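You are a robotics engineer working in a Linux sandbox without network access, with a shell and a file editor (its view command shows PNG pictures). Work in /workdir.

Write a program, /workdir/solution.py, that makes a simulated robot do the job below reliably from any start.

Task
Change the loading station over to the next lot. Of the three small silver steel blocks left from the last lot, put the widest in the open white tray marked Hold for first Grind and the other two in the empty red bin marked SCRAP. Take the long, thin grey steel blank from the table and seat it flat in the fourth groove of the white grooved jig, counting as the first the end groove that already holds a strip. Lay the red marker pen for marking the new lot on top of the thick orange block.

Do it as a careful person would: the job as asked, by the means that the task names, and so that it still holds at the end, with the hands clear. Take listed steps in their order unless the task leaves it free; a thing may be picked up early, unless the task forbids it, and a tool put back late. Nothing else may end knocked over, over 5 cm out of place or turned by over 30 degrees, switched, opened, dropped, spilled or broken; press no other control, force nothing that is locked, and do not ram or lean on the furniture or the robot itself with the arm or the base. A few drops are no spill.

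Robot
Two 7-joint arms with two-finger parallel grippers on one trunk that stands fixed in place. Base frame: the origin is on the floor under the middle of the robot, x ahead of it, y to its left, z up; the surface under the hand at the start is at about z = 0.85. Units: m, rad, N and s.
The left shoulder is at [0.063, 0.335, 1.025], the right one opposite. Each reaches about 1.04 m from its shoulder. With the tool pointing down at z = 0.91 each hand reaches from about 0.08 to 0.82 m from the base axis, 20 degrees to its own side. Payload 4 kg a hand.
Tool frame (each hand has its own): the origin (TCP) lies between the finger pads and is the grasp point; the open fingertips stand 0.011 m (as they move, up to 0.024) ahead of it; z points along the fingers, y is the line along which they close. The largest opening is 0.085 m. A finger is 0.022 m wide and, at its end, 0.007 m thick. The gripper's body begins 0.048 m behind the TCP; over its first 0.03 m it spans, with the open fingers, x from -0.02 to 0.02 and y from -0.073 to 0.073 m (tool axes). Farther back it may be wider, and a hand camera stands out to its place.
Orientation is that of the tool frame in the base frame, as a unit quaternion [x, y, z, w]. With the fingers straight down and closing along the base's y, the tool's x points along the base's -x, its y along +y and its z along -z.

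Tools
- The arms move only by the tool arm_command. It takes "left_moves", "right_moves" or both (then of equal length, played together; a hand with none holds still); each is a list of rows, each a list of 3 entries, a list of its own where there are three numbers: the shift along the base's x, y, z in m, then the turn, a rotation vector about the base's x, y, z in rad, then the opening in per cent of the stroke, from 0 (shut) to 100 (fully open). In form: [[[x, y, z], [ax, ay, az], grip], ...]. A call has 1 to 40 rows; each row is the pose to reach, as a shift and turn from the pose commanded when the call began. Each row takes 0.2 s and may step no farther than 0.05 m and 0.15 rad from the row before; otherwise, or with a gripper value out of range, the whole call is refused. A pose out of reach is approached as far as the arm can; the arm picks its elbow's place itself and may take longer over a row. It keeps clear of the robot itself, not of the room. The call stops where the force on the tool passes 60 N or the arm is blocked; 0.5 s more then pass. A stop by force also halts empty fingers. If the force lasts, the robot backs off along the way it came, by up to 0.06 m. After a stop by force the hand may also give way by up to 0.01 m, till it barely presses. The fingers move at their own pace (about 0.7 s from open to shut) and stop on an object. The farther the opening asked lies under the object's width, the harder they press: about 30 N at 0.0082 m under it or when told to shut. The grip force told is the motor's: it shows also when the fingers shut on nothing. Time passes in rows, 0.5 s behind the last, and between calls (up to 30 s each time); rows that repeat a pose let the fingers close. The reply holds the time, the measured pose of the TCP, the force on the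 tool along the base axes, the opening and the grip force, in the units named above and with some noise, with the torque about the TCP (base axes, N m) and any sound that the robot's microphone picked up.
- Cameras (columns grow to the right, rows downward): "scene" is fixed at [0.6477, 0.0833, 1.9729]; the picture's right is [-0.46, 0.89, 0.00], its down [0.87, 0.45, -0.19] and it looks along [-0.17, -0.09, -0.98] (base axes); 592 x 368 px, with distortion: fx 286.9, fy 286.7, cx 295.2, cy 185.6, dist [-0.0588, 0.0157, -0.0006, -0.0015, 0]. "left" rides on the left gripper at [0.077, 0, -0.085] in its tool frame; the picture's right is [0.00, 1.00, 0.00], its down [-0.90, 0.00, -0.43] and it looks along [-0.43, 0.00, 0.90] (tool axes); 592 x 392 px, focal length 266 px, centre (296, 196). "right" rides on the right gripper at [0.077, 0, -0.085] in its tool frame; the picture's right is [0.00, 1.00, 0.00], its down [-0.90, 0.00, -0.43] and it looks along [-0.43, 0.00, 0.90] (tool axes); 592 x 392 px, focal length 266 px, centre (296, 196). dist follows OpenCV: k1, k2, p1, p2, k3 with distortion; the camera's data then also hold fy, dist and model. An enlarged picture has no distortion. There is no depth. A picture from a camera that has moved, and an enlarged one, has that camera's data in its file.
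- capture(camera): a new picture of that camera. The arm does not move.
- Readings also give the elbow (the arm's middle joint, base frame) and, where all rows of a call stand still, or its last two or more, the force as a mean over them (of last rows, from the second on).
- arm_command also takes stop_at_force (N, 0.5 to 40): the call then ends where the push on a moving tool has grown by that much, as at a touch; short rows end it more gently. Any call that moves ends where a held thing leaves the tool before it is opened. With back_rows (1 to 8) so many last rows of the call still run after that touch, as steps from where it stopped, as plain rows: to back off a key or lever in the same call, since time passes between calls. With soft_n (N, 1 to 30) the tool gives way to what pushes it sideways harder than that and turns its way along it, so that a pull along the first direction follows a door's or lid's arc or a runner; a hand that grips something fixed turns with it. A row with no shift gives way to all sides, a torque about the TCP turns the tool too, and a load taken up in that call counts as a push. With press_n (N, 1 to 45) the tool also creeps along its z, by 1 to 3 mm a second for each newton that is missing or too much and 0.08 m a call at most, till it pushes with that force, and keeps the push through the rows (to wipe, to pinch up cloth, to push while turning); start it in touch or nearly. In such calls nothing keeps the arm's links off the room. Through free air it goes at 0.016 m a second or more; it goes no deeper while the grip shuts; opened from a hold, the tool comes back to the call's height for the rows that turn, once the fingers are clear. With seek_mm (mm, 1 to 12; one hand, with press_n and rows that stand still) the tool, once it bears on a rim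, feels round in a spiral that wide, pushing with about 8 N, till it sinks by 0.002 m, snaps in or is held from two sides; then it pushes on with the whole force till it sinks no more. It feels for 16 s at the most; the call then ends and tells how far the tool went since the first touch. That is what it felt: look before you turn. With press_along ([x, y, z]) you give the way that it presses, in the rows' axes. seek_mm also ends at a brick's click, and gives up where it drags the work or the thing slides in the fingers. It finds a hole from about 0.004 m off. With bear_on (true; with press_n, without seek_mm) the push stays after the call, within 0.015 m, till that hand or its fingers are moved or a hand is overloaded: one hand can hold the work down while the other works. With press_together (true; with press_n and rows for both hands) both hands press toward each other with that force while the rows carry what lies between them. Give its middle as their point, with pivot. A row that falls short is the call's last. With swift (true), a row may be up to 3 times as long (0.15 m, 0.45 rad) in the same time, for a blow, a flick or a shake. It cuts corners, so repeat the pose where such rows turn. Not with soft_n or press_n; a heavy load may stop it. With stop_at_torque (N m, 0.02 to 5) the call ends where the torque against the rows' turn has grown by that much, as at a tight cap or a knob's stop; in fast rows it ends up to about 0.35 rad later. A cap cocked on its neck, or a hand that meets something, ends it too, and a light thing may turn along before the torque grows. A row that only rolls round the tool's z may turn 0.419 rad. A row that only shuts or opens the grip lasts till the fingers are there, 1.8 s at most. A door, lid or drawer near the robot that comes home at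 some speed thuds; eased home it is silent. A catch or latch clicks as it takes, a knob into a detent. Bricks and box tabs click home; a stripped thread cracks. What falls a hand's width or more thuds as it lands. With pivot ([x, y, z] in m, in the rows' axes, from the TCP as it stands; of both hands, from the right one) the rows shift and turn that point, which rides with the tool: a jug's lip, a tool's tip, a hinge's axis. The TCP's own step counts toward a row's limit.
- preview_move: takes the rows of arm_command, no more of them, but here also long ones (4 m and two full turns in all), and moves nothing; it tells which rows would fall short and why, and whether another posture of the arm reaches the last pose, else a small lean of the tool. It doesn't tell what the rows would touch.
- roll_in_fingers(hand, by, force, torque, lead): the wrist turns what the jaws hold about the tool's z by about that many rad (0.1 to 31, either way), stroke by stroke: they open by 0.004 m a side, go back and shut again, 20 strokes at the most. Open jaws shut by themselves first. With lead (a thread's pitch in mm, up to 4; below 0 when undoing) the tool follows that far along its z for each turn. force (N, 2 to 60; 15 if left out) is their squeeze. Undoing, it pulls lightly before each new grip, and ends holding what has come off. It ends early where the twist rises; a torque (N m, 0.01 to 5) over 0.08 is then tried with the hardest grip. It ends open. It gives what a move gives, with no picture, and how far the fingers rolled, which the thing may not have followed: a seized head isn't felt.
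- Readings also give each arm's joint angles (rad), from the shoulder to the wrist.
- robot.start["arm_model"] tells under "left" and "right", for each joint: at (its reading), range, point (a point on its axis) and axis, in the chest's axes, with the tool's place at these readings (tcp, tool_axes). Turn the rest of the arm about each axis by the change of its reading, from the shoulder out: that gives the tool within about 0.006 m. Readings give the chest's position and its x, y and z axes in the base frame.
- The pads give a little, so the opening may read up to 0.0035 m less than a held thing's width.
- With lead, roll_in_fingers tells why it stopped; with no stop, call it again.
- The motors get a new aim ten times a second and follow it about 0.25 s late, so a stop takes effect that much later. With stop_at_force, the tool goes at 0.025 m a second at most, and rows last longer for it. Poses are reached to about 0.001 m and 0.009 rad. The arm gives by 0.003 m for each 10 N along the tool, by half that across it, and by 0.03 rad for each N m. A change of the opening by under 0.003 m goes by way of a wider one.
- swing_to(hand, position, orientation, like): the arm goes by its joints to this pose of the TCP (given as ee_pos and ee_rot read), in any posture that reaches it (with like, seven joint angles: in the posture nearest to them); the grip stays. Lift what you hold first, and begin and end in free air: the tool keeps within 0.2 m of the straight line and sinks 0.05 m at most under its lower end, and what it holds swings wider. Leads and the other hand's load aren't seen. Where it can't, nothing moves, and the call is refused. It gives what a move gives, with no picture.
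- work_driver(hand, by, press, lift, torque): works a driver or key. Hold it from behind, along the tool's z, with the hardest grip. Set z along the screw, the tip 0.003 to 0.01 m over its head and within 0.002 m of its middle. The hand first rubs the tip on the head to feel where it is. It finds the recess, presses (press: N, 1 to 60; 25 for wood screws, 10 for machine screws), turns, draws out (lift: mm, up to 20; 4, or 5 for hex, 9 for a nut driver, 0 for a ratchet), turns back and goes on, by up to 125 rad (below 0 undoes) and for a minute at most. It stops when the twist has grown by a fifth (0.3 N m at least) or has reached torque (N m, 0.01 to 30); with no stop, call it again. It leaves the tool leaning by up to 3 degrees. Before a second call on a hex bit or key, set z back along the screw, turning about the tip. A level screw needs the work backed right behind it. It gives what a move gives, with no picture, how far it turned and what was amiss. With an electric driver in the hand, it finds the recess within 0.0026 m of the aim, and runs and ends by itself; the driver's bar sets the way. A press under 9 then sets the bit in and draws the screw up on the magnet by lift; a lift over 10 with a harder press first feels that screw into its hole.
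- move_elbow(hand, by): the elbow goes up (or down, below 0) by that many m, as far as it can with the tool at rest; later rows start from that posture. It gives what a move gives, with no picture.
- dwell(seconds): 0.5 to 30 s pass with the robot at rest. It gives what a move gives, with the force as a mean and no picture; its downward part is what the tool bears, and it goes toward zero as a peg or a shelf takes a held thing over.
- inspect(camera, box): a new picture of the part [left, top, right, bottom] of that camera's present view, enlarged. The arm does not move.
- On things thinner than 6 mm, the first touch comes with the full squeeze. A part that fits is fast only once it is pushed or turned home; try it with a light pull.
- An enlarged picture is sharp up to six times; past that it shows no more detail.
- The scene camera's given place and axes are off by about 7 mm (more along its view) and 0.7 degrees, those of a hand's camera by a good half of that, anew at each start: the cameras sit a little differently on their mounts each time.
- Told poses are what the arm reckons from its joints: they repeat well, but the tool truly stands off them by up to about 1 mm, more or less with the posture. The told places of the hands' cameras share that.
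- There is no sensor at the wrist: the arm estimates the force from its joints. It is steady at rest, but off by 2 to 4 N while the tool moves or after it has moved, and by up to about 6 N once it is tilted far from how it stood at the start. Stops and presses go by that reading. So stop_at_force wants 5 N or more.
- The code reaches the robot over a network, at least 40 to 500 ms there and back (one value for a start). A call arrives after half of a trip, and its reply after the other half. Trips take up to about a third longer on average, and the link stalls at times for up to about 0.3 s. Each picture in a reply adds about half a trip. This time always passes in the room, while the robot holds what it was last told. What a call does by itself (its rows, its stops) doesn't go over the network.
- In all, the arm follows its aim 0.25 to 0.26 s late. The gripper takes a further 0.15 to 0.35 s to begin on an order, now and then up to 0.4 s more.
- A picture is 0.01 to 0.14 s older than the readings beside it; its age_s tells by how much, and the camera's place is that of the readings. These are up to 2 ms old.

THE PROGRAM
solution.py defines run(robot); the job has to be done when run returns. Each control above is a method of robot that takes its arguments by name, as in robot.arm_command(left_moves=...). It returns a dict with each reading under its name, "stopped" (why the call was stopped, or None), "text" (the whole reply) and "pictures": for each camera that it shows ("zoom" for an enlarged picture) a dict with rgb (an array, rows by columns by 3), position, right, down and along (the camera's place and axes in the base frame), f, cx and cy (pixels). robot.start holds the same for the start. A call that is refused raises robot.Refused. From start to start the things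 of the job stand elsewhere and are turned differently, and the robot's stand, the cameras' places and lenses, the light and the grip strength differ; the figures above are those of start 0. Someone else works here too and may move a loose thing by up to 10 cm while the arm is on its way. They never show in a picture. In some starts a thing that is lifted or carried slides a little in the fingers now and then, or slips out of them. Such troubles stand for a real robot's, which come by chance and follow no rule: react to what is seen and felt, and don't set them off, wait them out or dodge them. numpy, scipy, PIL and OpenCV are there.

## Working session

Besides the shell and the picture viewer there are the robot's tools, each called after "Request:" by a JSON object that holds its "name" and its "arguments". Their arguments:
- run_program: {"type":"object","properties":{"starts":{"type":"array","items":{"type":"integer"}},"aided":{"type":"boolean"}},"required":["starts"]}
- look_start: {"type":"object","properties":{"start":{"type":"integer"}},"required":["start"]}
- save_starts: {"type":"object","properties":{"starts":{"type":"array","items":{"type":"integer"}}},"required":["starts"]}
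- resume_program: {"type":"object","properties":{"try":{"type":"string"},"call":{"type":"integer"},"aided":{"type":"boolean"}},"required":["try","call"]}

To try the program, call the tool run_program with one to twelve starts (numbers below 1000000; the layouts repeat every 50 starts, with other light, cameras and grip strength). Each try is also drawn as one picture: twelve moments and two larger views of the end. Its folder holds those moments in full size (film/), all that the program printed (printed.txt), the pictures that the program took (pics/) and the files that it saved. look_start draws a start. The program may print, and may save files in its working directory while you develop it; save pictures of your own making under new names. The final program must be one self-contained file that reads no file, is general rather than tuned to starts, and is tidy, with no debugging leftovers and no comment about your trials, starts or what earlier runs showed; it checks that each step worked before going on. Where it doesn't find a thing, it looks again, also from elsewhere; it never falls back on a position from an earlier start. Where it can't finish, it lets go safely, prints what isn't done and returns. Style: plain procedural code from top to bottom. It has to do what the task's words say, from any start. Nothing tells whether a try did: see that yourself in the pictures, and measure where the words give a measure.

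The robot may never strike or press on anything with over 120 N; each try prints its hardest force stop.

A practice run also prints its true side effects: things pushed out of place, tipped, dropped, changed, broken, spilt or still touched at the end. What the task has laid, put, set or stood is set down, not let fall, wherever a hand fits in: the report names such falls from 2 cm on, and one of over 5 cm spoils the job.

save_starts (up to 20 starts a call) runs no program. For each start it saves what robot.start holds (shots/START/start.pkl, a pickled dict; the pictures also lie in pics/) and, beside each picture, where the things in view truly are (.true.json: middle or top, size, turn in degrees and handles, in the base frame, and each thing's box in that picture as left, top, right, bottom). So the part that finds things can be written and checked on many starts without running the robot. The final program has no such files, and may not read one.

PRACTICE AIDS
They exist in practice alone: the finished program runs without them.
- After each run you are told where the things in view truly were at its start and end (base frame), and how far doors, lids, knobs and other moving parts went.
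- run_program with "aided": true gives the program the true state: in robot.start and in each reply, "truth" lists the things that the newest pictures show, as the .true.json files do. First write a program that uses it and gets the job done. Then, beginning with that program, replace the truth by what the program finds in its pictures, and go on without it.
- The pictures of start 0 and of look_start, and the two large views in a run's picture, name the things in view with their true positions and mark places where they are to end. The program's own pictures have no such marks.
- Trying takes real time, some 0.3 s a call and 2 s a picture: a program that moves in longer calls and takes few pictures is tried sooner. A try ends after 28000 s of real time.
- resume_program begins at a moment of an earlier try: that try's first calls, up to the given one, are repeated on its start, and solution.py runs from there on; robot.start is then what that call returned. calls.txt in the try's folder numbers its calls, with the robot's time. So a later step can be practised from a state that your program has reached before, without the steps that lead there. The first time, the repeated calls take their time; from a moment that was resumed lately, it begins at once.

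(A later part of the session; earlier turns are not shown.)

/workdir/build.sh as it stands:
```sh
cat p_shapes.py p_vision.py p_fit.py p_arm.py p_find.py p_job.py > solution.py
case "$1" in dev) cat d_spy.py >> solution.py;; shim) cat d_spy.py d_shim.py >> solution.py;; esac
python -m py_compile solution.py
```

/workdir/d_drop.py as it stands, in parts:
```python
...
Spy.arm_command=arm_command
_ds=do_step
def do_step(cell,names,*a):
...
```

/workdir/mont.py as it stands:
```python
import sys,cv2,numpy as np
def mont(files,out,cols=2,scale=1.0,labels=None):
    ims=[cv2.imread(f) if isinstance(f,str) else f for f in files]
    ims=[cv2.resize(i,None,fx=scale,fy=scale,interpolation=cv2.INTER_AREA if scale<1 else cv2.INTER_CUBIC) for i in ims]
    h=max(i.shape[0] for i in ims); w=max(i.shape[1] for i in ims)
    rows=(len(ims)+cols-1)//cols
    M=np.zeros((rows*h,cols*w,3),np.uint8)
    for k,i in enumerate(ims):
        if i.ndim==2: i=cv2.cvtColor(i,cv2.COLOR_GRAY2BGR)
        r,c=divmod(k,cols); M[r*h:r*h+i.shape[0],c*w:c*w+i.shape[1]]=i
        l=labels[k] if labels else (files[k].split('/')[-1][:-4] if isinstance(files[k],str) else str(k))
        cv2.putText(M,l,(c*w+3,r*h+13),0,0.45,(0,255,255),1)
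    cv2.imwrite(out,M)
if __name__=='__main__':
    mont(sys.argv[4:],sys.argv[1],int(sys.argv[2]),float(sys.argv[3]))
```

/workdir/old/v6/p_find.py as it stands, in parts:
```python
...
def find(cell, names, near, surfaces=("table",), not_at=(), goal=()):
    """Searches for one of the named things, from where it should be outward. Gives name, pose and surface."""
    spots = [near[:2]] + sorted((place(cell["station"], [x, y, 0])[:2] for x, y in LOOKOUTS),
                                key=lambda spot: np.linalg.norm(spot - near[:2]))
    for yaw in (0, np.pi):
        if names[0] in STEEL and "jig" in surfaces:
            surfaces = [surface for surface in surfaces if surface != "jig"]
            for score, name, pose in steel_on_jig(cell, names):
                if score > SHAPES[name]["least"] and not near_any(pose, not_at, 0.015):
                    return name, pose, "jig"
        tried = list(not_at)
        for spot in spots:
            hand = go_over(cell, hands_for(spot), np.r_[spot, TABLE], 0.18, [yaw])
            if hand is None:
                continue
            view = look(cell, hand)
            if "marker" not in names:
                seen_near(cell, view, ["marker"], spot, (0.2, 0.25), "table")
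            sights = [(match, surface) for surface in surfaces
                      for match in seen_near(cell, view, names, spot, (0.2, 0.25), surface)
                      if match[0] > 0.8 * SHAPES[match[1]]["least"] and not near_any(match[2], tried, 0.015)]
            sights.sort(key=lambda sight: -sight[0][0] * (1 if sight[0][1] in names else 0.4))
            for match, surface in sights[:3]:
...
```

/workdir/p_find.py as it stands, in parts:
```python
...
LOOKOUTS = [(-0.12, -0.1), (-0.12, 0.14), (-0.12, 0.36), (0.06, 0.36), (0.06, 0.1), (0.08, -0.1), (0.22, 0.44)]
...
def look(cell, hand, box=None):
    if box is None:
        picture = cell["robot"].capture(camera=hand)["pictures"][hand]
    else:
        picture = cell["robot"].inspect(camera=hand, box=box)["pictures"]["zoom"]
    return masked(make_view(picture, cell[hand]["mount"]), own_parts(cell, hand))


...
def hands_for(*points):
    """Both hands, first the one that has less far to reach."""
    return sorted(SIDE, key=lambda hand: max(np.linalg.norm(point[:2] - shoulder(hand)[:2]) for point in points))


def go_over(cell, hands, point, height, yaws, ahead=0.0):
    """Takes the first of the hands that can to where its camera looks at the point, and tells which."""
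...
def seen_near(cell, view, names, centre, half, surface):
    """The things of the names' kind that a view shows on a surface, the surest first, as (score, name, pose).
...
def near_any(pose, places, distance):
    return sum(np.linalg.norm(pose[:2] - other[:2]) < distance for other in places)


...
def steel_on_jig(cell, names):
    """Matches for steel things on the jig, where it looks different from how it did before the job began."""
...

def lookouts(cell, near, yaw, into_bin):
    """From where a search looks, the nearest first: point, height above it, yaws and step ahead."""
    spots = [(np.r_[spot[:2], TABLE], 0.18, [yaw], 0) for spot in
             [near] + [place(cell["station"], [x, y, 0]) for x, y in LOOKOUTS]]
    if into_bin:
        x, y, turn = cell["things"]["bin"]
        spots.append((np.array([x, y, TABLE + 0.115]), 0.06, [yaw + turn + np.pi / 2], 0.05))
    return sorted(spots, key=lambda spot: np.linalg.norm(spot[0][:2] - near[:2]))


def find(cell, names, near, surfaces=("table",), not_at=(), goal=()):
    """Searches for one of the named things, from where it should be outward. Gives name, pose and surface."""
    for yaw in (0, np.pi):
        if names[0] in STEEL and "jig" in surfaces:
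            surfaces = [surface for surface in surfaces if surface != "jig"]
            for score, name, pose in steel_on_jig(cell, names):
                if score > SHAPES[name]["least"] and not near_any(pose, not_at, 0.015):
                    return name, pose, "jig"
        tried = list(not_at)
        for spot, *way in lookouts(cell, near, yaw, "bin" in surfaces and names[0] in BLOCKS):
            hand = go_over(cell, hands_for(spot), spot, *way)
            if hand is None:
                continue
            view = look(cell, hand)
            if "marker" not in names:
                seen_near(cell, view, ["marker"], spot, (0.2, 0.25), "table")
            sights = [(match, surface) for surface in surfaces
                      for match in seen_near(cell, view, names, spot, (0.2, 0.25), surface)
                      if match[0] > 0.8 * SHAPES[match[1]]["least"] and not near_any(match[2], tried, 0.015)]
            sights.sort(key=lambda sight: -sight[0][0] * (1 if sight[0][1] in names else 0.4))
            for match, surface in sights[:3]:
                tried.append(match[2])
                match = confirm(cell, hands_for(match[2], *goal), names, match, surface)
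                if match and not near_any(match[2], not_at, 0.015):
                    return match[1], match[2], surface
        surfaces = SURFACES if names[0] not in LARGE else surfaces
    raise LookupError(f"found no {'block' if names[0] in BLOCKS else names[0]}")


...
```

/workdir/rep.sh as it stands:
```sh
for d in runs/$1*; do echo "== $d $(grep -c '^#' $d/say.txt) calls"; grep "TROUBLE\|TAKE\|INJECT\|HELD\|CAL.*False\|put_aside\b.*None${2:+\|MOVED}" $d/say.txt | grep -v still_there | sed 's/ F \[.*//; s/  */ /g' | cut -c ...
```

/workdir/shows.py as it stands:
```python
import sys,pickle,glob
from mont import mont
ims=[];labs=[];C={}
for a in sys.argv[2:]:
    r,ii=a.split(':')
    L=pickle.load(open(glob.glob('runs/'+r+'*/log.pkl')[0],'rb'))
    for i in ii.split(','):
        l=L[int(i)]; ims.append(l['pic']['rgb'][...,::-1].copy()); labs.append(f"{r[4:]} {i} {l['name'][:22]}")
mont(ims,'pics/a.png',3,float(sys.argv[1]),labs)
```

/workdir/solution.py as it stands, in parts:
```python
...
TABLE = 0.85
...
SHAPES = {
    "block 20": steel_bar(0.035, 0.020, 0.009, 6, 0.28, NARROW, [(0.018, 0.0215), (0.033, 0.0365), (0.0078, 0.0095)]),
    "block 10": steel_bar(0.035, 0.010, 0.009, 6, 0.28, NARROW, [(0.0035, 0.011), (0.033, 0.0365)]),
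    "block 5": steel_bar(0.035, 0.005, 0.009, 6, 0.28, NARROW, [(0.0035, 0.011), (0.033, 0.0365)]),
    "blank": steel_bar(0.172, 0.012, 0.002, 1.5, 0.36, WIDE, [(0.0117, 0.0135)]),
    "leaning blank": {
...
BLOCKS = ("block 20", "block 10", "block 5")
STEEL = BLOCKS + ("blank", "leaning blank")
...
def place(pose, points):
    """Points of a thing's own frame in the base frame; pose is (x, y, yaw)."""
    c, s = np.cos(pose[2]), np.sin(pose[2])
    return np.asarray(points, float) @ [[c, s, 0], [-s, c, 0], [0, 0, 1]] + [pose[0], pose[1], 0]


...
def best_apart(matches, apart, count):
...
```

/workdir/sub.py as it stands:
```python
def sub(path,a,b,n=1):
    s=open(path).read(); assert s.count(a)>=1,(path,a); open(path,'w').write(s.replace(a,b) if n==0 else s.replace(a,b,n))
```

```bash
cd /workdir; for s in 74 75; do echo == $s; grep -n "INJECT\|on bin.*block\|STEP\|PIC.*find\|PIC.*\['bin" runs/040_start$s/say.txt | sed 's/ F \[[^]]*\]//' | awk '/PIC/{p=$0;next}{print p; print; p=""}' | grep -v '^$' | cut -c1-200 | head -50; done
```

```text
== 74
52:#46 PIC 16 right find:['block 10', 'block 5']
65:#55 170.7 r INJECT DROP block 10 row 21/21 [0.6328, -0.1934, 1.0202] gap 0.022 0.1 j [-0.1, 0.8, -0.9, 0.9, 0.6, 1.6, 2.6] ['heard: thud']
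85:#68 PIC 23 right find:['block 10', 'block 5']
90:   seen ['block 10', 'block 5'] on bin 2.1s: 0.71 block 10 [0.644, -0.198, 0.9] err -0.4,-1.0mm -0.5deg
259:#171 PIC 68 left find:['block 10', 'block 5']
276:#181 629.5 r INJECT DROP block 5 row 13/13 [0.6332, -0.1925, 1.0232] gap 0.0167 0.0 j [-0.1, 0.9, -1.0, 0.9, 0.7, 1.6, 2.6] ['heard: thud']
291:#194 PIC 74 right find:['block 10', 'block 5']
296:   seen ['block 10', 'block 5'] on bin 2.4s: 0.80 block 10 [0.589, -0.217, 1.195] err -49.3,31.3mm 16.5deg
299:   seen ['block 10', 'block 5'] on bin 1.1s: 0.88 block 10 [0.589, -0.216, 1.195] err -48.6,31.2mm 16.5deg | 0.83 block 10 [0.645, -0.198, 0.909] err -0.7,-1.3mm 0.1deg
300:   STEP ['block 10', 'block 5'] done
528:#342 PIC 141 right find:['block 10', 'block 5']
533:   seen ['block 10', 'block 5'] on bin 2.1s: 0.80 block 10 [0.589, -0.218, 1.199] err -49.9,30.6mm 16.7deg
544:#350 PIC 145 right find:['block 10', 'block 5']
549:   seen ['block 10', 'block 5'] on bin 2.2s: 0.75 block 10 [0.589, -0.214, 1.199] err -47.8,33.0mm 16.7deg
579:#371 PIC 155 right find:['block 10', 'block 5']
584:   seen ['block 10', 'block 5'] on bin 2.3s: 0.79 block 10 [0.589, -0.217, 1.199] err -49.4,31.3mm 16.7deg
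647:#410 PIC 172 left find:['block 10', 'block 5']
681:   STEP ['block 10', 'block 5'] TROUBLE found no block
== 75
57:#50 PIC 17 right find:['block 10', 'block 5']
70:#59 172.8 r INJECT DROP block 10 row 27/27 [0.7454, -0.252, 1.0203] gap 0.0468 0.0 j [0.0, 1.0, -0.5, 0.4, 0.4, 1.7, 2.7] ['heard: thud']
96:#76 PIC 26 right find:['block 10', 'block 5']
101:   seen ['block 10', 'block 5'] on bin 1.9s: 0.81 block 10 [0.743, -0.23, 2.485] err -1.7,0.9mm 0.4deg
104:   seen ['block 10', 'block 5'] on bin 1.2s: 0.06 block 5 [0.821, -0.139, 1.104] err 439.3,-38.2mm 53.3deg | 0.00 block 10 [0.681, -0.317, 1.314] err 2.5,-105.9mm -66.7deg
106:#80 PIC 28 right find:['block 10', 'block 5']
111:   seen ['block 10', 'block 5'] on bin 2.4s: 0.00 block 5 [0.738, -0.106, 0.7] err 363.2,9.0mm 30.1deg
147:#102 PIC 39 right find:['block 10', 'block 5']
163:#111 323.0 r INJECT DROP block 5 row 13/13 [0.7448, -0.2523, 1.0202] gap 0.0168 0.0 j [-0.0, 1.0, -0.8, 0.4, 0.7, 1.7, 2.6] ['heard: thud']
186:#126 PIC 47 right find:['block 10', 'block 5']
191:   seen ['block 10', 'block 5'] on bin 1.9s: 0.77 block 10 [0.744, -0.231, 2.485] err -0.8,0.8mm 0.4deg
196:#130 PIC 49 right find:['block 10', 'block 5']
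201:   seen ['block 10', 'block 5'] on bin 2.6s: 0.00 block 5 [0.738, -0.106, 0.685] err 130.5,58.5mm -18.7deg
368:#230 PIC 96 right find:['block 10', 'block 5']
373:   seen ['block 10', 'block 5'] on bin 2.1s: 0.73 block 10 [0.744, -0.231, 2.47] err -1.0,0.7mm -0.5deg | 0.63 block 10 [0.719, -0.247, 1.028] err -10.3,-27.3mm -83.1deg
376:   seen ['block 10', 'block 5'] on bin 1.3s: 0.87 block 10 [0.743, -0.231, 2.47] err -1.0,0.3mm -0.5deg | 0.12 block 10 [0.719, -0.248, 1.014] err -10.2,-28.3mm -83.9deg
377:   STEP ['block 10', 'block 5'] done
830:#519 PIC 227 right find:['block 10', 'block 5']
835:   seen ['block 10', 'block 5'] on bin 2.0s: 0.73 block 10 [0.743, -0.232, 2.47] err -0.6,-0.6mm -0.5deg | 0.72 block 10 [0.718, -0.248, 1.014] err -10.3,-28.7mm -83.9deg
838:   seen ['block 10', 'block 5'] on bin 1.1s: 0.86 block 10 [0.744, -0.231, 2.485] err -0.9,0.8mm 0.4deg | 0.85 block 10 [0.718, -0.246, 1.004] err -11.8,-26.9mm -84.5deg
839:   STEP ['block 10', 'block 5'] done
```

```bash
cd /workdir; python shows.py 0.9 040_start74:74,141,155 040_start75:26,47,96
```

```text
(no output)
```

View /workdir/pics/a.png

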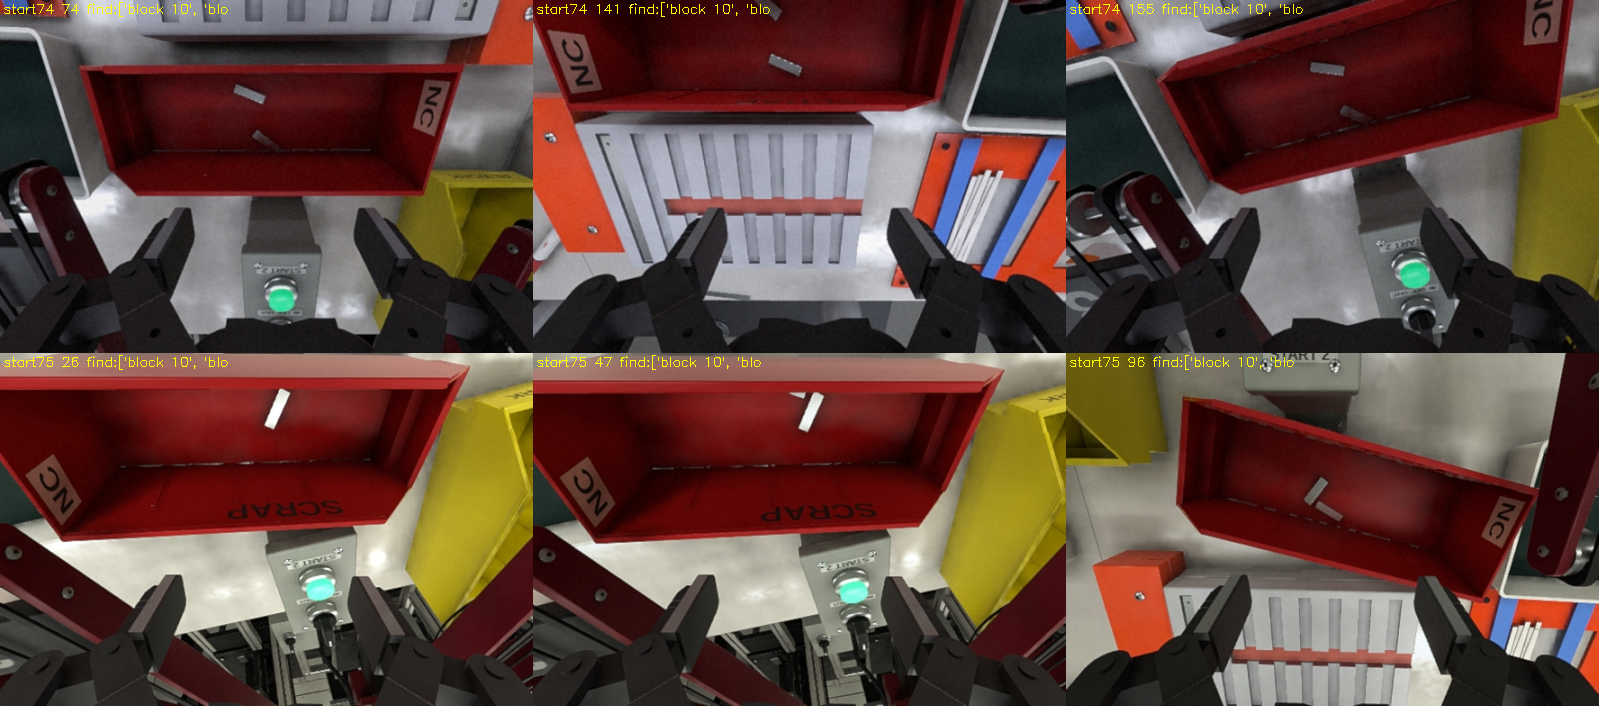

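```bash
cd /workdir; cat > e2.py <<'EOF'
from sub import sub
s=open('p_find.py').read()
a=s.index('def lookouts('); b=s.index('def find(')
s=s[:a]+'''def blocks_in_bin(cell, names):
    """Sure matches for blocks on the floor of the bin, looked at over both of its long walls."""
    pose, matches = cell["things"]["bin"], []
    for turn in (np.pi / 2, -np.pi / 2) if names[0] in BLOCKS else ():
        hand = go_over(cell, hands_for(pose), np.r_[pose[:2], TABLE + 0.115], 0.06, [pose[2] + turn], 0.05)
        if hand:
            matches += seen_near(cell, look(cell, hand), names, pose, (0.16, 0.16), "bin")
    return best_apart([match for match in matches if match[1] in names and match[0] > 0.5], 0.012, 8)


'''+s[b:]
open('p_find.py','w').write(s)
sub('p_find.py','''    for yaw in (0, np.pi):
        if names[0] in STEEL and "jig" in surfaces:
            surfaces = [surface for surface in surfaces if surface != "jig"]
            for score, name, pose in steel_on_jig(cell, names):
                if score > SHAPES[name]["least"] and not near_any(pose, not_at, 0.015):
                    return name, pose, "jig"
        tried = list(not_at)
        for spot, *way in lookouts(cell, near, yaw, "bin" in surfaces and names[0] in BLOCKS):
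            hand = go_over(cell, hands_for(spot), spot, *way)
''','''    spots = [near[:2]] + sorted((place(cell["station"], [x, y, 0])[:2] for x, y in LOOKOUTS),
                                key=lambda spot: np.linalg.norm(spot - near[:2]))
    for yaw in (0, np.pi):
        for surface, matches_on in (("jig", steel_on_jig), ("bin", blocks_in_bin)):
            if names[0] in STEEL and surface in surfaces:
                surfaces = [other for other in surfaces if other != surface]
                for score, name, pose in matches_on(cell, names):
                    if score > SHAPES[name]["least"] and not near_any(pose, not_at, 0.015):
                        return name, pose, surface
        tried = list(not_at)
        for spot in spots:
            hand = go_over(cell, hands_for(spot), np.r_[spot, TABLE], 0.18, [yaw])
''')
EOF
python e2.py; ./build.sh dev; python - <<'EOF'
s=open('/workdir/d_drop.py').read()
open('/workdir/d_tell.py','w').write('\n'+s[s.index('_ds=do_step'):])
EOF
cat d_tell.py >> solution.py; tail -12 solution.py
```

```text
    TRUE.update(truths(robot.start.get('truth')))
    LOG.extend(dict(name='start',cam=c,pic=p,true=dict(TRUE),shown=list(TRUE),things={},hand=None) for c,p in robot.start['pictures'].items())
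    try: _run(Spy(robot))
    finally: pickle.dump(LOG,open('log.pkl','wb'))

_ds=do_step
def do_step(cell,names,*a):
    r=_ds(cell,names,*a); say('   STEP',names,'TROUBLE '+r if r else 'done'); return r
_take=take
def take(cell,hands,name,pose,surface):
    t=TRUE.get(name.replace('leaning ',''))
    say('   TAKE',name,surface,pose.round(3),'true',None if t is None else t.round(3)); return _take(cell,hands,name,pose,surface)
```

Request:
{"name": "run_program", "arguments": {"starts": [28,29,30,31,32,33,2,5,19], "aided": true}}

```text
start 28: the program ran to its end; ended at 374 s after 143 calls; force stops 0; side effects: none; picture: runs/041_start28/film.png
truly, at the start (base frame, m): gauge block middle [0.235, -0.176, 0.854], turned 48.0 degrees; scrap bin middle [0.652, -0.301, 0.908], turned 169.0 degrees; gauge block middle [0.246, -0.333, 0.854], turned -87.0 degrees; gauge block middle [0.481, 0.145, 0.854], turned 97.0 degrees; parts tray middle [0.669, 0.169, 0.876], turned 152.0 degrees; steel blank middle [0.324, 0.018, 0.851], turned -173.0 degrees; fourth jig groove top [0.436, -0.236, 0.9], turned -90.0 degrees; marker pen middle [0.265, 0.113, 0.859], turned -54.0 degrees; stop block middle [0.459, -0.059, 0.875], turned -90.0 degrees; ground strip middle [0.436, -0.13, 0.902], turned 0.0 degrees; loading jig middle [0.436, -0.256, 0.878], turned -90.0 degrees
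truly, at the end (base frame, m): gauge block middle [0.649, -0.26, 0.859], turned 169.0 degrees; scrap bin middle [0.652, -0.301, 0.908], turned 169.0 degrees; gauge block middle [0.643, -0.299, 0.859], turned 79.0 degrees; gauge block middle [0.671, 0.174, 0.858], turned 152.0 degrees; parts tray middle [0.669, 0.169, 0.876], turned 152.0 degrees; steel blank middle [0.436, -0.237, 0.902], turned -179.0 degrees; fourth jig groove top [0.436, -0.236, 0.9], turned -90.0 degrees; marker pen middle [0.46, -0.052, 0.909], turned 0.0 degrees; stop block middle [0.459, -0.059, 0.875], turned -90.0 degrees; plastic guide middle [0.37, -0.645, 0.86], turned -92.0 degrees; plastic spacer middle [0.366, -0.592, 0.86], turned -91.0 degrees; plastic spacer middle [0.356, -0.584, 0.862], turned -95.0 degrees; plastic spacer middle [0.357, -0.584, 0.86], turned -91.0 degrees; acrylic frame middle [0.368, -0.712, 0.854], turned -92.0 degrees; plastic spacer middle [0.365, -0.577, 0.86], turned -91.0 degrees; plastic spacer middle [0.368, -0.569, 0.862], turned -95.0 degrees
truly, parts that move: line two start button slides from 0 (shut) to 4 (open) mm: -0 at the start, -0 to -0 on the way, -0 at the end; line one start button slides from 0 (shut) to 4 (open) mm: -0 at the start, -0 to -0 on the way, -0 at the end; line two direction switch turns from -45 (shut) to 45 (open) degrees: 0 at the start, 0 to 0 on the way, 0 at the end; line one direction switch turns from -45 (shut) to 45 (open) degrees: 0 at the start, 0 to 0 on the way, 0 at the end

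start 29: the program ran to its end; ended at 401 s after 151 calls; force stops 0; side effects: none; picture: runs/041_start29/film.png
truly, at the start (base frame, m): gauge block middle [0.28, -0.188, 0.854], turned -174.0 degrees; scrap bin middle [0.66, -0.311, 0.907], turned 0.0 degrees; gauge block middle [0.277, -0.316, 0.854], turned -127.0 degrees; gauge block middle [0.529, 0.166, 0.854], turned 59.0 degrees; parts tray middle [0.734, 0.184, 0.876], turned 13.0 degrees; steel blank middle [0.302, -0.04, 0.851], turned -131.0 degrees; fourth jig groove top [0.486, -0.236, 0.9], turned -90.0 degrees; marker pen middle [0.42, 0.114, 0.859], turned 58.0 degrees; stop block middle [0.509, -0.059, 0.875], turned -90.0 degrees; loading jig middle [0.486, -0.255, 0.878], turned -90.0 degrees; ground strip middle [0.486, -0.129, 0.902], turned 0.0 degrees; plastic guide middle [0.42, -0.543, 0.86], turned -91.0 degrees; plastic spacer middle [0.408, -0.561, 0.86], turned -91.0 degrees; plastic spacer middle [0.418, -0.569, 0.862], turned -94.0 degrees
truly, at the end (base frame, m): gauge block middle [0.66, -0.312, 0.858], turned -1.0 degrees; scrap bin middle [0.66, -0.311, 0.907], turned 0.0 degrees; gauge block middle [0.66, -0.352, 0.858], turned 180.0 degrees; gauge block middle [0.692, 0.194, 0.858], turned 103.0 degrees; parts tray middle [0.734, 0.184, 0.876], turned 13.0 degrees; steel blank middle [0.486, -0.237, 0.902], turned -180.0 degrees; fourth jig groove top [0.486, -0.236, 0.9], turned -90.0 degrees; marker pen middle [0.51, -0.052, 0.909], turned 0.0 degrees; stop block middle [0.509, -0.059, 0.875], turned -90.0 degrees; plastic guide middle [0.42, -0.645, 0.86], turned -92.0 degrees; plastic spacer middle [0.406, -0.584, 0.862], turned -94.0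 degrees; plastic spacer middle [0.416, -0.592, 0.86], turned -91.0 degrees; plastic spacer middle [0.407, -0.584, 0.86], turned -91.0 degrees; plastic spacer middle [0.415, -0.577, 0.86], turned -91.0 degrees; plastic spacer middle [0.418, -0.569, 0.862], turned -94.0 degrees; acrylic frame middle [0.418, -0.712, 0.854], turned -92.0 degrees
truly, parts that move: line two start button slides from 0 (shut) to 4 (open) mm: -0 at the start, -0 to -0 on the way, -0 at the end; line two direction switch turns from -45 (shut) to 45 (open) degrees: 0 at the start, 0 to 0 on the way, 0 at the end

start 30: the program ran to its end; ended at 1228 s after 465 calls; force stops 0; side effects: none; picture: runs/041_start30/film.png
truly, at the start (base frame, m): gauge block middle [0.299, -0.156, 0.854], turned 28.0 degrees; scrap bin middle [0.668, -0.263, 0.909], turned 1.0 degrees; gauge block middle [0.259, -0.22, 0.854], turned 52.0 degrees; gauge block middle [0.508, 0.17, 0.854], turned -69.0 degrees; parts tray middle [0.724, 0.232, 0.876], turned -90.0 degrees; steel blank middle [0.254, -0.049, 0.851], turned 120.0 degrees; fourth jig groove top [0.436, -0.186, 0.9], turned -90.0 degrees; marker pen middle [0.247, 0.129, 0.859], turned -42.0 degrees; stop block middle [0.466, 0.04, 0.875], turned 97.0 degrees; ground strip middle [0.436, -0.079, 0.902], turned 0.0 degrees; loading jig middle [0.436, -0.205, 0.878], turned -90.0 degrees
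truly, at the end (base frame, m): gauge block middle [0.681, -0.305, 0.86], turned 1.0 degrees; scrap bin middle [0.668, -0.263, 0.909], turned 1.0 degrees; gauge block middle [0.282, 0.015, 0.854], turned 90.0 degrees; gauge block middle [0.697, 0.232, 0.858], turned 0.0 degrees; parts tray middle [0.724, 0.232, 0.876], turned -90.0 degrees; steel blank middle [0.437, -0.185, 0.902], turned -180.0 degrees; fourth jig groove top [0.436, -0.186, 0.9], turned -90.0 degrees; marker pen middle [0.47, 0.03, 0.909], turned 6.0 degrees; stop block middle [0.466, 0.04, 0.875], turned 97.0 degrees; acrylic frame middle [0.368, -0.662, 0.854], turned -92.0 degrees; plastic guide middle [0.37, -0.595, 0.86], turned -92.0 degrees; microfibre cloth middle [0.391, 0.569, 0.853], its own corners [[0.217, 0.73, 0.853], [0.232, 0.406, 0.854], [0.555, 0.415, 0.853], [0.54, 0.738, 0.855]], 100% lying open; plastic spacer middle [0.366, -0.542, 0.86], turned -91.0 degrees; plastic spacer middle [0.356, -0.534, 0.862], turned -94.0 degrees; plastic spacer middle [0.357, -0.534, 0.86], turned -91.0 degrees; plastic spacer middle [0.365, -0.527, 0.86], turned -91.0 degrees
truly, parts that move: line two start button slides from 0 (shut) to 4 (open) mm: -0 at the start, -0 to -0 on the way, -0 at the end; line two direction switch turns from -45 (shut) to 45 (open) degrees: 0 at the start, 0 to 0 on the way, 0 at the end
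Not done: put the third block in the bin (the hand cannot get at its place).

start 31: the program ran to its end; ended at 435 s after 172 calls; force stops 0; side effects: none; picture: runs/041_start31/film.png
truly, at the start (base frame, m): gauge block middle [0.284, -0.179, 0.854], turned -78.0 degrees; scrap bin middle [0.61, -0.261, 0.907], turned 0.0 degrees; gauge block middle [0.275, -0.345, 0.854], turned -159.0 degrees; gauge block middle [0.524, 0.153, 0.854], turned 157.0 degrees; parts tray middle [0.747, 0.26, 0.876], turned 91.0 degrees; steel blank middle [0.209, -0.037, 0.851], turned 92.0 degrees; fourth jig groove top [0.436, -0.186, 0.9], turned -90.0 degrees; marker pen middle [0.34, 0.122, 0.859], turned -180.0 degrees; stop block middle [0.429, 0.039, 0.875], turned -88.0 degrees; ground strip middle [0.436, -0.079, 0.902], turned 0.0 degrees; loading jig middle [0.436, -0.205, 0.878], turned -90.0 degrees
truly, at the end (base frame, m): gauge block middle [0.611, -0.263, 0.858], turned -180.0 degrees; scrap bin middle [0.61, -0.261, 0.907], turned 0.0 degrees; gauge block middle [0.611, -0.303, 0.858], turned -180.0 degrees; gauge block middle [0.707, 0.259, 0.858], turned -179.0 degrees; parts tray middle [0.747, 0.26, 0.876], turned 91.0 degrees; steel blank middle [0.436, -0.186, 0.902], turned 180.0 degrees; fourth jig groove top [0.436, -0.186, 0.9], turned -90.0 degrees; marker pen middle [0.429, 0.049, 0.909], turned -177.0 degrees; stop block middle [0.429, 0.039, 0.875], turned -88.0 degrees; acrylic frame middle [0.368, -0.662, 0.854], turned -92.0 degrees; plastic guide middle [0.37, -0.595, 0.86], turned -92.0 degrees; microfibre cloth middle [0.391, 0.569, 0.853], its own corners [[0.217, 0.73, 0.853], [0.232, 0.406, 0.854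], [0.555, 0.415, 0.853], [0.54, 0.738, 0.855]], 100% lying open; plastic spacer middle [0.366, -0.542, 0.86], turned -91.0 degrees; plastic spacer middle [0.356, -0.534, 0.862], turned -94.0 degrees; plastic spacer middle [0.357, -0.534, 0.86], turned -91.0 degrees; plastic spacer middle [0.365, -0.527, 0.86], turned -91.0 degrees
truly, parts that move: line two start button slides from 0 (shut) to 4 (open) mm: -0 at the start, -0 to -0 on the way, -0 at the end; line one start button slides from 0 (shut) to 4 (open) mm: -0 at the start, -0 to -0 on the way, -0 at the end; line two direction switch turns from -45 (shut) to 45 (open) degrees: 0 at the start, 0 to 0 on the way, 0 at the end

start 32: the program ran to its end; ended at 447 s after 178 calls; force stops 0; side effects: none; picture: runs/041_start32/film.png
truly, at the start (base frame, m): gauge block middle [0.283, -0.207, 0.854], turned 178.0 degrees; scrap bin middle [0.61, -0.311, 0.907], turned 0.0 degrees; gauge block middle [0.233, -0.303, 0.854], turned -133.0 degrees; gauge block middle [0.541, 0.157, 0.854], turned 117.0 degrees; parts tray middle [0.724, 0.182, 0.876], turned -90.0 degrees; steel blank middle [0.246, -0.067, 0.851], turned 100.0 degrees; fourth jig groove top [0.436, -0.236, 0.9], turned -90.0 degrees; marker pen middle [0.246, 0.104, 0.859], turned 49.0 degrees; stop block middle [0.481, 0.029, 0.875], turned -86.0 degrees; loading jig middle [0.436, -0.256, 0.878], turned -90.0 degrees; ground strip middle [0.436, -0.13, 0.902], turned 0.0 degrees; plastic guide middle [0.37, -0.543, 0.86], turned -91.0 degrees; plastic spacer middle [0.357, -0.561, 0.86], turned -91.0 degrees; plastic spacer middle [0.368, -0.569, 0.862], turned -95.0 degrees; plastic spacer middle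 [0.36, -0.569, 0.86], turned -91.0 degrees; plastic spacer middle [0.365, -0.577, 0.86], turned -91.0 degrees
truly, at the end (base frame, m): gauge block middle [0.611, -0.312, 0.858], turned 0.0 degrees; scrap bin middle [0.61, -0.311, 0.907], turned 0.0 degrees; gauge block middle [0.608, -0.351, 0.858], turned 180.0 degrees; gauge block middle [0.684, 0.181, 0.858], turned 180.0 degrees; parts tray middle [0.724, 0.182, 0.876], turned -90.0 degrees; steel blank middle [0.436, -0.237, 0.902], turned 0.0 degrees; fourth jig groove top [0.436, -0.236, 0.9], turned -90.0 degrees; marker pen middle [0.479, 0.037, 0.909], turned 4.0 degrees; stop block middle [0.481, 0.029, 0.875], turned -86.0 degrees; plastic guide middle [0.37, -0.645, 0.86], turned -92.0 degrees; plastic spacer middle [0.366, -0.592, 0.86], turned -91.0 degrees; plastic spacer middle [0.356, -0.584, 0.862], turned -95.0 degrees; plastic spacer middle [0.357, -0.584, 0.86], turned -91.0 degrees; plastic spacer middle [0.365, -0.577, 0.86], turned -91.0 degrees; acrylic frame middle [0.368, -0.712, 0.854], turned -92.0 degrees; plastic spacer middle [0.368, -0.569, 0.862], turned -95.0 degrees
truly, parts that move: line two start button slides from 0 (shut) to 4 (open) mm: -0 at the start, -0 to -0 on the way, -0 at the end; line two direction switch turns from -45 (shut) to 45 (open) degrees: 0 at the start, 0 to 0 on the way, 0 at the end

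start 33: the program ran to its end; ended at 385 s after 152 calls; force stops 0; side effects: none; picture: runs/041_start33/film.png
truly, at the start (base frame, m): gauge block middle [0.307, -0.212, 0.854], turned 130.0 degrees; scrap bin middle [0.66, -0.261, 0.907], turned 0.0 degrees; gauge block middle [0.262, -0.33, 0.854], turned 86.0 degrees; gauge block middle [0.557, 0.17, 0.854], turned 59.0 degrees; parts tray middle [0.753, 0.241, 0.876], turned -95.0 degrees; steel blank middle [0.367, 0.113, 0.851], turned 96.0 degrees; fourth jig groove top [0.486, -0.186, 0.9], turned -90.0 degrees; marker pen middle [0.287, 0.12, 0.859], turned 107.0 degrees; stop block middle [0.509, -0.009, 0.875], turned -90.0 degrees; ground strip middle [0.486, -0.08, 0.902], turned 0.0 degrees; loading jig middle [0.486, -0.206, 0.878], turned -90.0 degrees
truly, at the end (base frame, m): gauge block middle [0.659, -0.301, 0.858], turned 0.0 degrees; scrap bin middle [0.66, -0.261, 0.907], turned 0.0 degrees; gauge block middle [0.667, -0.262, 0.858], turned 180.0 degrees; gauge block middle [0.734, 0.243, 0.858], turned 175.0 degrees; parts tray middle [0.753, 0.241, 0.876], turned -95.0 degrees; steel blank middle [0.487, -0.186, 0.902], turned 180.0 degrees; fourth jig groove top [0.486, -0.186, 0.9], turned -90.0 degrees; marker pen middle [0.508, 0.001, 0.909], turned 180.0 degrees; stop block middle [0.509, -0.009, 0.875], turned -90.0 degrees; acrylic frame middle [0.418, -0.662, 0.854], turned -92.0 degrees; plastic guide middle [0.42, -0.595, 0.86], turned -92.0 degrees; plastic spacer middle [0.416, -0.542, 0.86], turned -91.0 degrees; plastic spacer middle [0.406, -0.534, 0.862], turned -95.0 degrees; microfibre cloth middle [0.441, 0.569, 0.853], its own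 corners [[0.267, 0.73, 0.853], [0.282, 0.406, 0.854], [0.605, 0.415, 0.853], [0.59, 0.738, 0.855]], 100% lying open; plastic spacer middle [0.407, -0.534, 0.86], turned -91.0 degrees; plastic spacer middle [0.415, -0.527, 0.86], turned -91.0 degrees
truly, parts that move: line two start button slides from 0 (shut) to 4 (open) mm: -0 at the start, -0 to -0 on the way, -0 at the end; line two direction switch turns from -45 (shut) to 45 (open) degrees: 0 at the start, 0 to 0 on the way, 0 at the end; line one start button slides from 0 (shut) to 4 (open) mm: -0 at the start, -0 to -0 on the way, -0 at the end

start 2: the program ran to its end; ended at 363 s after 134 calls; force stops 0; side effects: none; picture: runs/041_start2/film.png
truly, at the start (base frame, m): gauge block middle [0.359, -0.234, 0.854], turned -107.0 degrees; scrap bin middle [0.71, -0.261, 0.907], turned 0.0 degrees; gauge block middle [0.338, -0.331, 0.854], turned 77.0 degrees; gauge block middle [0.589, 0.216, 0.854], turned 150.0 degrees; parts tray middle [0.824, 0.232, 0.876], turned -90.0 degrees; steel blank middle [0.338, 0.003, 0.851], turned -78.0 degrees; fourth jig groove top [0.536, -0.186, 0.9], turned -90.0 degrees; marker pen middle [0.457, 0.156, 0.859], turned -47.0 degrees; stop block middle [0.574, 0.015, 0.875], turned -92.0 degrees; ground strip middle [0.536, -0.08, 0.902], turned 0.0 degrees; loading jig middle [0.536, -0.206, 0.878], turned -90.0 degrees
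truly, at the end (base frame, m): scrap bin middle [0.71, -0.261, 0.907], turned 0.0 degrees; gauge block middle [0.71, -0.303, 0.858], turned 0.0 degrees; gauge block middle [0.823, 0.234, 0.858], turned -178.0 degrees; parts tray middle [0.824, 0.232, 0.876], turned -90.0 degrees; steel blank middle [0.536, -0.186, 0.902], turned -1.0 degrees; fourth jig groove top [0.536, -0.186, 0.9], turned -90.0 degrees; marker pen middle [0.573, 0.023, 0.909], turned -2.0 degrees; stop block middle [0.574, 0.015, 0.875], turned -92.0 degrees; acrylic frame middle [0.468, -0.662, 0.854], turned -92.0 degrees; plastic guide middle [0.47, -0.595, 0.86], turned -92.0 degrees; plastic spacer middle [0.456, -0.534, 0.862], turned -95.0 degrees; plastic spacer middle [0.466, -0.542, 0.86], turned -91.0 degrees; plastic spacer middle [0.457, -0.534, 0.86], turned -91.0 degrees; microfibre cloth middle [0.491, 0.569, 0.853], its own corners [[0.317, 0.73, 0.853], [0.332, 0.406, 0.854], [0.655, 0.415, 0.853], [0.64, 0.738, 0.855]], 100% lying open; plastic spacer middle [0.465, -0.527, 0.86], turned -91.0 degrees; plastic spacer middle [0.46, -0.519, 0.86], turned -91.0 degrees
truly, parts that move: line two start button slides from 0 (shut) to 4 (open) mm: -0 at the start, -0 to -0 on the way, -0 at the end; line two direction switch turns from -45 (shut) to 45 (open) degrees: 0 at the start, 0 to 0 on the way, 0 at the end

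start 5: the program ran to its end; ended at 307 s after 132 calls; force stops 0; side effects: none; picture: runs/041_start5/film.png
truly, at the start (base frame, m): gauge block middle [0.281, -0.099, 0.854], turned -143.0 degrees; scrap bin middle [0.675, -0.194, 0.907], turned 175.0 degrees; gauge block middle [0.276, -0.268, 0.854], turned 17.0 degrees; gauge block middle [0.537, 0.214, 0.854], turned 145.0 degrees; parts tray middle [0.733, 0.266, 0.876], turned -113.0 degrees; steel blank middle [0.379, 0.271, 0.851], turned 60.0 degrees; fourth jig groove top [0.486, -0.136, 0.9], turned -90.0 degrees; marker pen middle [0.34, 0.16, 0.859], turned 0.0 degrees; stop block middle [0.509, 0.041, 0.875], turned -90.0 degrees; loading jig middle [0.486, -0.156, 0.878], turned -90.0 degrees; ground strip middle [0.486, -0.03, 0.902], turned 0.0 degrees; plastic guide middle [0.42, -0.443, 0.86], turned -91.0 degrees; plastic spacer middle [0.407, -0.461, 0.86], turned -91.0 degrees; plastic spacer middle [0.418, -0.469, 0.862], turned -95.0 degrees; plastic spacer middle [0.41, -0.469, 0.86], turned -91.0 degrees
truly, at the end (base frame, m): gauge block middle [0.668, -0.193, 0.858], turned -4.0 degrees; scrap bin middle [0.675, -0.194, 0.907], turned 175.0 degrees; gauge block middle [0.67, -0.153, 0.858], turned 176.0 degrees; gauge block middle [0.706, 0.255, 0.858], turned 157.0 degrees; parts tray middle [0.733, 0.266, 0.876], turned -113.0 degrees; steel blank middle [0.486, -0.137, 0.902], turned -179.0 degrees; fourth jig groove top [0.486, -0.136, 0.9], turned -90.0 degrees; marker pen middle [0.508, 0.047, 0.909], turned 1.0 degrees; stop block middle [0.509, 0.041, 0.875], turned -90.0 degrees; acrylic frame middle [0.418, -0.612, 0.854], turned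 -92.0 degrees; microfibre cloth middle [0.441, 0.619, 0.853], its own corners [[0.267, 0.78, 0.853], [0.282, 0.456, 0.854], [0.605, 0.465, 0.853], [0.59, 0.788, 0.855]], 100% lying open; plastic guide middle [0.42, -0.545, 0.86], turned -92.0 degrees; plastic spacer middle [0.416, -0.492, 0.86], turned -91.0 degrees; plastic spacer middle [0.406, -0.484, 0.862], turned -95.0 degrees; plastic spacer middle [0.407, -0.484, 0.86], turned -91.0 degrees; plastic spacer middle [0.415, -0.477, 0.86], turned -91.0 degrees
truly, parts that move: line two start button slides from 0 (shut) to 4 (open) mm: -0 at the start, -0 to -0 on the way, -0 at the end; line two direction switch turns from -45 (shut) to 45 (open) degrees: 0 at the start, 0 to 0 on the way, 0 at the end

start 19: the program ran to its end; ended at 319 s after 138 calls; force stops 0; side effects: none; picture: runs/041_start19/film.png
truly, at the start (base frame, m): gauge block middle [0.328, -0.125, 0.854], turned 166.0 degrees; scrap bin middle [0.66, -0.311, 0.907], turned 0.0 degrees; gauge block middle [0.303, -0.226, 0.854], turned -5.0 degrees; gauge block middle [0.601, 0.09, 0.854], turned -138.0 degrees; parts tray middle [0.774, 0.182, 0.876], turned -90.0 degrees; steel blank middle [0.276, 0.049, 0.851], turned -75.0 degrees; fourth jig groove top [0.486, -0.236, 0.9], turned -90.0 degrees; marker pen middle [0.435, 0.147, 0.859], turned 84.0 degrees; stop block middle [0.509, -0.059, 0.875], turned -90.0 degrees; ground strip middle [0.486, -0.129, 0.902], turned 0.0 degrees; loading jig middle [0.486, -0.255, 0.878], turned -90.0 degrees
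truly, at the end (base frame, m): scrap bin middle [0.66, -0.311, 0.907], turned 0.0 degrees; gauge block middle [0.66, -0.311, 0.858], turned 180.0 degrees; gauge block middle [0.773, 0.181, 0.858], turned 2.0 degrees; parts tray middle [0.774, 0.182, 0.876], turned -90.0 degrees; steel blank middle [0.489, -0.236, 0.902], turned 0.0 degrees; fourth jig groove top [0.486, -0.236, 0.9], turned -90.0 degrees; marker pen middle [0.509, -0.051, 0.909], turned 0.0 degrees; stop block middle [0.509, -0.059, 0.875], turned -90.0 degrees; plastic guide middle [0.42, -0.645, 0.86], turned -92.0 degrees; plastic spacer middle [0.406, -0.584, 0.862], turned -94.0 degrees; plastic spacer middle [0.416, -0.592, 0.86], turned -91.0 degrees; plastic spacer middle [0.407, -0.584, 0.86], turned -91.0 degrees; plastic spacer middle [0.415, -0.577, 0.86], turned -91.0 degrees; acrylic frame middle [0.418, -0.712, 0.854], turned -92.0 degrees; plastic spacer middle [0.418, -0.569, 0.862], turned -94.0 degrees; plastic spacer middle [0.41, -0.569, 0.86], turned -91.0 degrees
truly, parts that move: line two start button slides from 0 (shut) to 4 (open) mm: -0 at the start, -0 to -0 on the way, -0 at the end; line two direction switch turns from -45 (shut) to 45 (open) degrees: 0 at the start, 0 to 0 on the way, 0 at the end; line one start button slides from 0 (shut) to 4 (open) mm: -0 at the start, -0 to -0 on the way, -0 at the end
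```

```bash
cd /workdir; ./rep.sh 041 1
```

```text
== runs/041_start19 137 calls
 TAKE block 20 table [0.602 0.09 0.733] true [ 0.601 0.09 -2.409 0.85 0.859 0. ]
 TAKE block 5 table [ 0.328 -0.124 2.889] true [ 0.328 -0.125 2.897 0.85 0.859 0. ]
 TAKE block 10 table [ 0.303 -0.225 3.051] true [ 0.303 -0.226 -0.087 0.85 0.859 0. ]
 TAKE blank table [0.276 0.049 1.821] true [ 0.276 0.049 -1.309 0.85 0.852 0. ]
 HELD [ 3.63 -0.93 -0.23] plan [3. 0. 0.] true [ 2.36 0.34 -0.54]
 TAKE marker table [0.435 0.147 1.465] true [0.435 0.147 1.466 0.85 0.868 0. ]
== runs/041_start2 133 calls
 TAKE block 20 table [0.589 0.216 2.618] true [0.589 0.216 2.618 0.85 0.859 0. ]
 TAKE block 10 table [ 0.337 -0.331 1.347] true [ 0.338 -0.331 1.344 0.85 0.859 0. ]
 TAKE block 5 table [ 0.358 -0.234 1.276] true [ 0.359 -0.234 -1.868 0.85 0.859 0. ]
 TAKE blank table [0.337 0.002 1.792] true [ 0.338 0.003 -1.361 0.85 0.852 0. ]
 HELD [5.04 1.53 0.46] plan [3. 0. 0.] true [ 3.98 2.3 -0.23]
 TAKE marker table [0.458 0.158 5.458] true [ 0.457 0.156 -0.82 0.85 0.868 0. ]
== runs/041_start28 142 calls
 TAKE block 20 table [0.48 0.147 1.676] true [0.481 0.145 1.693 0.85 0.859 0. ]
 TAKE block 10 table [ 0.245 -0.334 1.633] true [ 0.246 -0.333 -1.518 0.85 0.859 0. ]
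 TAKE block 5 table [ 0.234 -0.178 0.838] true [ 0.235 -0.176 0.838 0.85 0.859 0. ]
 TAKE blank table [0.324 0.017 0.128] true [ 0.324 0.018 -3.019 0.85 0.852 0. ]
 HELD [ 3.8 0.13 -0.11] plan [3. 0. 0.] true [2.67 0. 0. ]
 TAKE marker table [0.265 0.113 5.332] true [ 0.265 0.113 -0.942 0.85 0.868 0. ]
== runs/041_start29 150 calls
 TAKE block 20 table [0.53 0.165 1.019] true [0.529 0.166 1.03 0.85 0.859 0. ]
 TAKE block 10 table [ 0.277 -0.316 0.928] true [ 0.277 -0.316 -2.217 0.85 0.859 0. ]
 TAKE block 5 table [ 0.28 -0.188 0.105] true [ 0.28 -0.188 -3.037 0.85 0.859 0. ]
 TAKE blank table [ 0.302 -0.041 0.855] true [ 0.302 -0.04 -2.286 0.85 0.852 0. ]
 HELD [ 3.61 -1.46 -0.69] plan [3. 0. 0.] true [ 3.22 -0.6 -0.12]
 TAKE marker table [0.419 0.114 1.006] true [0.42 0.114 1.012 0.85 0.868 0. ]
 MOVED marker [0.42 0.114 1.012] [0.348 0.077 1.134]
 TROUBLE RuntimeError('it is not between the fingers')
 TAKE marker table [0.347 0.076 1.129] true [0.348 0.077 1.134 0.85 0.868 0. ]
== runs/041_start30 464 calls
 TAKE block 20 table [0.508 0.17 1.928] true [ 0.508 0.17 -1.204 0.85 0.859 0. ]
 TAKE block 5 table [ 0.297 -0.157 0.481] true [ 0.299 -0.156 0.489 0.85 0.859 0. ]
 TAKE block 10 table [ 0.257 -0.22 0.9 ] true [ 0.259 -0.22 0.908 0.85 0.859 0. ]
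 RESULT put_aside None
 TROUBLE RuntimeError('the hand cannot get at its place')
 MOVED block 10 [ 0.259 -0.22 0.908] [0.282 0.016 1.571]
 TAKE block 10 table [0.28 0.015 1.557] true [0.282 0.016 1.571 0.85 0.859 0. ]
 RESULT put_aside None
 TROUBLE RuntimeError('the hand cannot get at its place')
 TAKE block 10 table [0.28 0.014 1.557] true [0.282 0.015 1.571 0.85 0.859 0. ]
 RESULT put_aside None
 TROUBLE RuntimeError('the hand cannot get at its place')
 TAKE block 10 table [0.279 0.015 1.557] true [0.281 0.016 1.553 0.85 0.859 0. ]
 RESULT put_aside None
 TROUBLE RuntimeError('the hand cannot get at its place')
 TAKE block 10 table [0.28 0.015 1.557] true [0.282 0.016 1.553 0.85 0.859 0. ]
 RESULT put_aside None
 TROUBLE RuntimeError('the hand cannot get at its place')
 TAKE block 10 table [0.279 0.015 1.557] true [0.281 0.015 1.553 0.85 0.859 0. ]
 RESULT put_aside None
 TROUBLE RuntimeError('the hand cannot get at its place')
 TAKE block 10 table [0.28 0.015 1.557] true [0.282 0.016 1.571 0.85 0.859 0. ]
 RESULT put_aside None
 TROUBLE RuntimeError('the hand cannot get at its place')
 TAKE block 10 table [0.28 0.014 1.571] true [0.281 0.015 1.571 0.85 0.859 0. ]
 RESULT put_aside None
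 TROUBLE RuntimeError('the hand cannot get at its place')
 TAKE block 10 table [0.28 0.015 1.571] true [0.282 0.016 1.571 0.85 0.859 0. ]
 RESULT put_aside None
 TROUBLE RuntimeError('the hand cannot get at its place')
 TAKE block 10 table [0.28 0.015 1.557] true [0.281 0.016 1.553 0.85 0.859 0. ]
 RESULT put_aside None
 TROUBLE RuntimeError('the hand cannot get at its place')
 STEP ['block 10', 'block 5'] TROUBLE the hand cannot get at its place
 TAKE blank table [ 0.252 -0.05 2.086] true [ 0.254 -0.049 2.094 0.85 0.852 0. ]
 HELD [ 1.97 -2.06 -1.38] plan [3. 0. 0.] true [ 3.42 -0.5 0.46]
 TAKE marker table [0.244 0.134 5.543] true [ 0.247 0.129 -0.733 0.85 0.868 0. ]
== runs/041_start31 171 calls
 TAKE block 20 table [0.525 0.152 2.737] true [0.524 0.153 2.74 0.85 0.859 0. ]
 TAKE block 10 table [ 0.275 -0.346 0.376] true [ 0.275 -0.345 -2.775 0.85 0.859 0. ]
 TAKE block 5 table [ 0.285 -0.18 1.78 ] true [ 0.284 -0.179 -1.361 0.85 0.859 0. ]
 TAKE blank table [ 0.209 -0.038 1.597] true [ 0.209 -0.037 1.606 0.85 0.852 0. ]
 TROUBLE RuntimeError('it slipped out of the fingers')
 MOVED blank [ 0.209 -0.037 1.606] [ 0.261 -0.115 1.728]
 TAKE blank table [ 0.26 -0.116 1.725] true [ 2.610e-01 -1.150e-01 1.728e+00 8.500e-01 8.520e-01 1.800e+02]
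 HELD [ 3.26 -1.83 -0.69] plan [3. 0. 0.] true [ 2.02 0.17 -0.35]
 TAKE marker table [0.341 0.12 3.141] true [ 0.34 0.122 -3.142 0.85 0.868 0. ]
== runs/041_start32 177 calls
 TAKE block 20 table [0.541 0.156 2.033] true [0.541 0.157 2.042 0.85 0.859 0. ]
 TAKE block 10 table [ 0.233 -0.302 0.838] true [ 0.233 -0.303 -2.321 0.85 0.859 0. ]
 TAKE block 5 table [ 0.283 -0.206 -0.043] true [ 0.283 -0.207 3.107 0.85 0.859 0. ]
 TAKE blank table [ 0.247 -0.066 1.742] true [ 0.246 -0.067 1.745 0.85 0.852 0. ]
 TROUBLE RuntimeError('it slipped out of the fingers')
 MOVED blank [ 0.246 -0.067 1.745] [ 0.255 -0.16 1.99 ]
 TAKE blank table [ 0.255 -0.159 1.993] true [ 0.255 -0.16 1.99 0.85 0.852 0. ]
 HELD [ 4.25 -1.63 -0.8 ] plan [3. 0. 0.] true [ 3.97 0.6 -0.12]
 TAKE marker table [0.249 0.107 0.846] true [0.246 0.104 0.855 0.85 0.868 0. ]
 TROUBLE RuntimeError('it slipped out of the fingers')
 MOVED marker [0.246 0.104 0.855] [0.351 0.07 0.436]
 TAKE marker table [0.352 0.07 0.435] true [0.351 0.07 0.436 0.85 0.868 0. ]
== runs/041_start33 151 calls
 TAKE block 20 table [0.557 0.169 1.033] true [0.557 0.17 1.03 0.85 0.859 0. ]
 TAKE block 5 table [ 0.306 -0.211 2.275] true [ 0.307 -0.212 2.269 0.85 0.859 0. ]
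 TAKE block 10 table [ 0.262 -0.33 1.509] true [ 0.262 -0.33 1.501 0.85 0.859 0. ]
 TAKE blank table [0.367 0.113 1.678] true [0.367 0.113 1.676 0.85 0.852 0. ]
 HELD [ 3.16 -1.42 0.11] plan [3. 0. 0.] true [ 2.47 -0.76 0.46]
 TAKE marker table [0.286 0.12 1.865] true [0.287 0.12 1.868 0.85 0.868 0. ]
 MOVED marker [0.287 0.12 1.868] [0.295 0.21 1.833]
 TROUBLE RuntimeError('it is not between the fingers')
 TAKE marker table [0.294 0.21 1.839] true [0.295 0.21 1.833 0.85 0.868 0. ]
== runs/041_start5 131 calls
 TAKE block 20 table [0.537 0.213 2.528] true [0.537 0.214 2.531 0.85 0.859 0. ]
 TAKE block 5 table [ 0.282 -0.099 0.643] true [ 0.281 -0.099 -2.496 0.85 0.859 0. ]
 TAKE block 10 table [ 0.277 -0.268 0.328] true [ 0.276 -0.268 0.297 0.85 0.859 0. ]
 TAKE blank table [0.379 0.27 1.05 ] true [0.379 0.271 1.047 0.85 0.852 0. ]
 HELD [ 4.02 -0.14 -0.11] plan [3. 0. 0.] true [ 2.42 -1.1 0.35]
 TAKE marker table [ 0.34 0.161 -0.002] true [0.34 0.16 0. 0.85 0.868 0. ]
```

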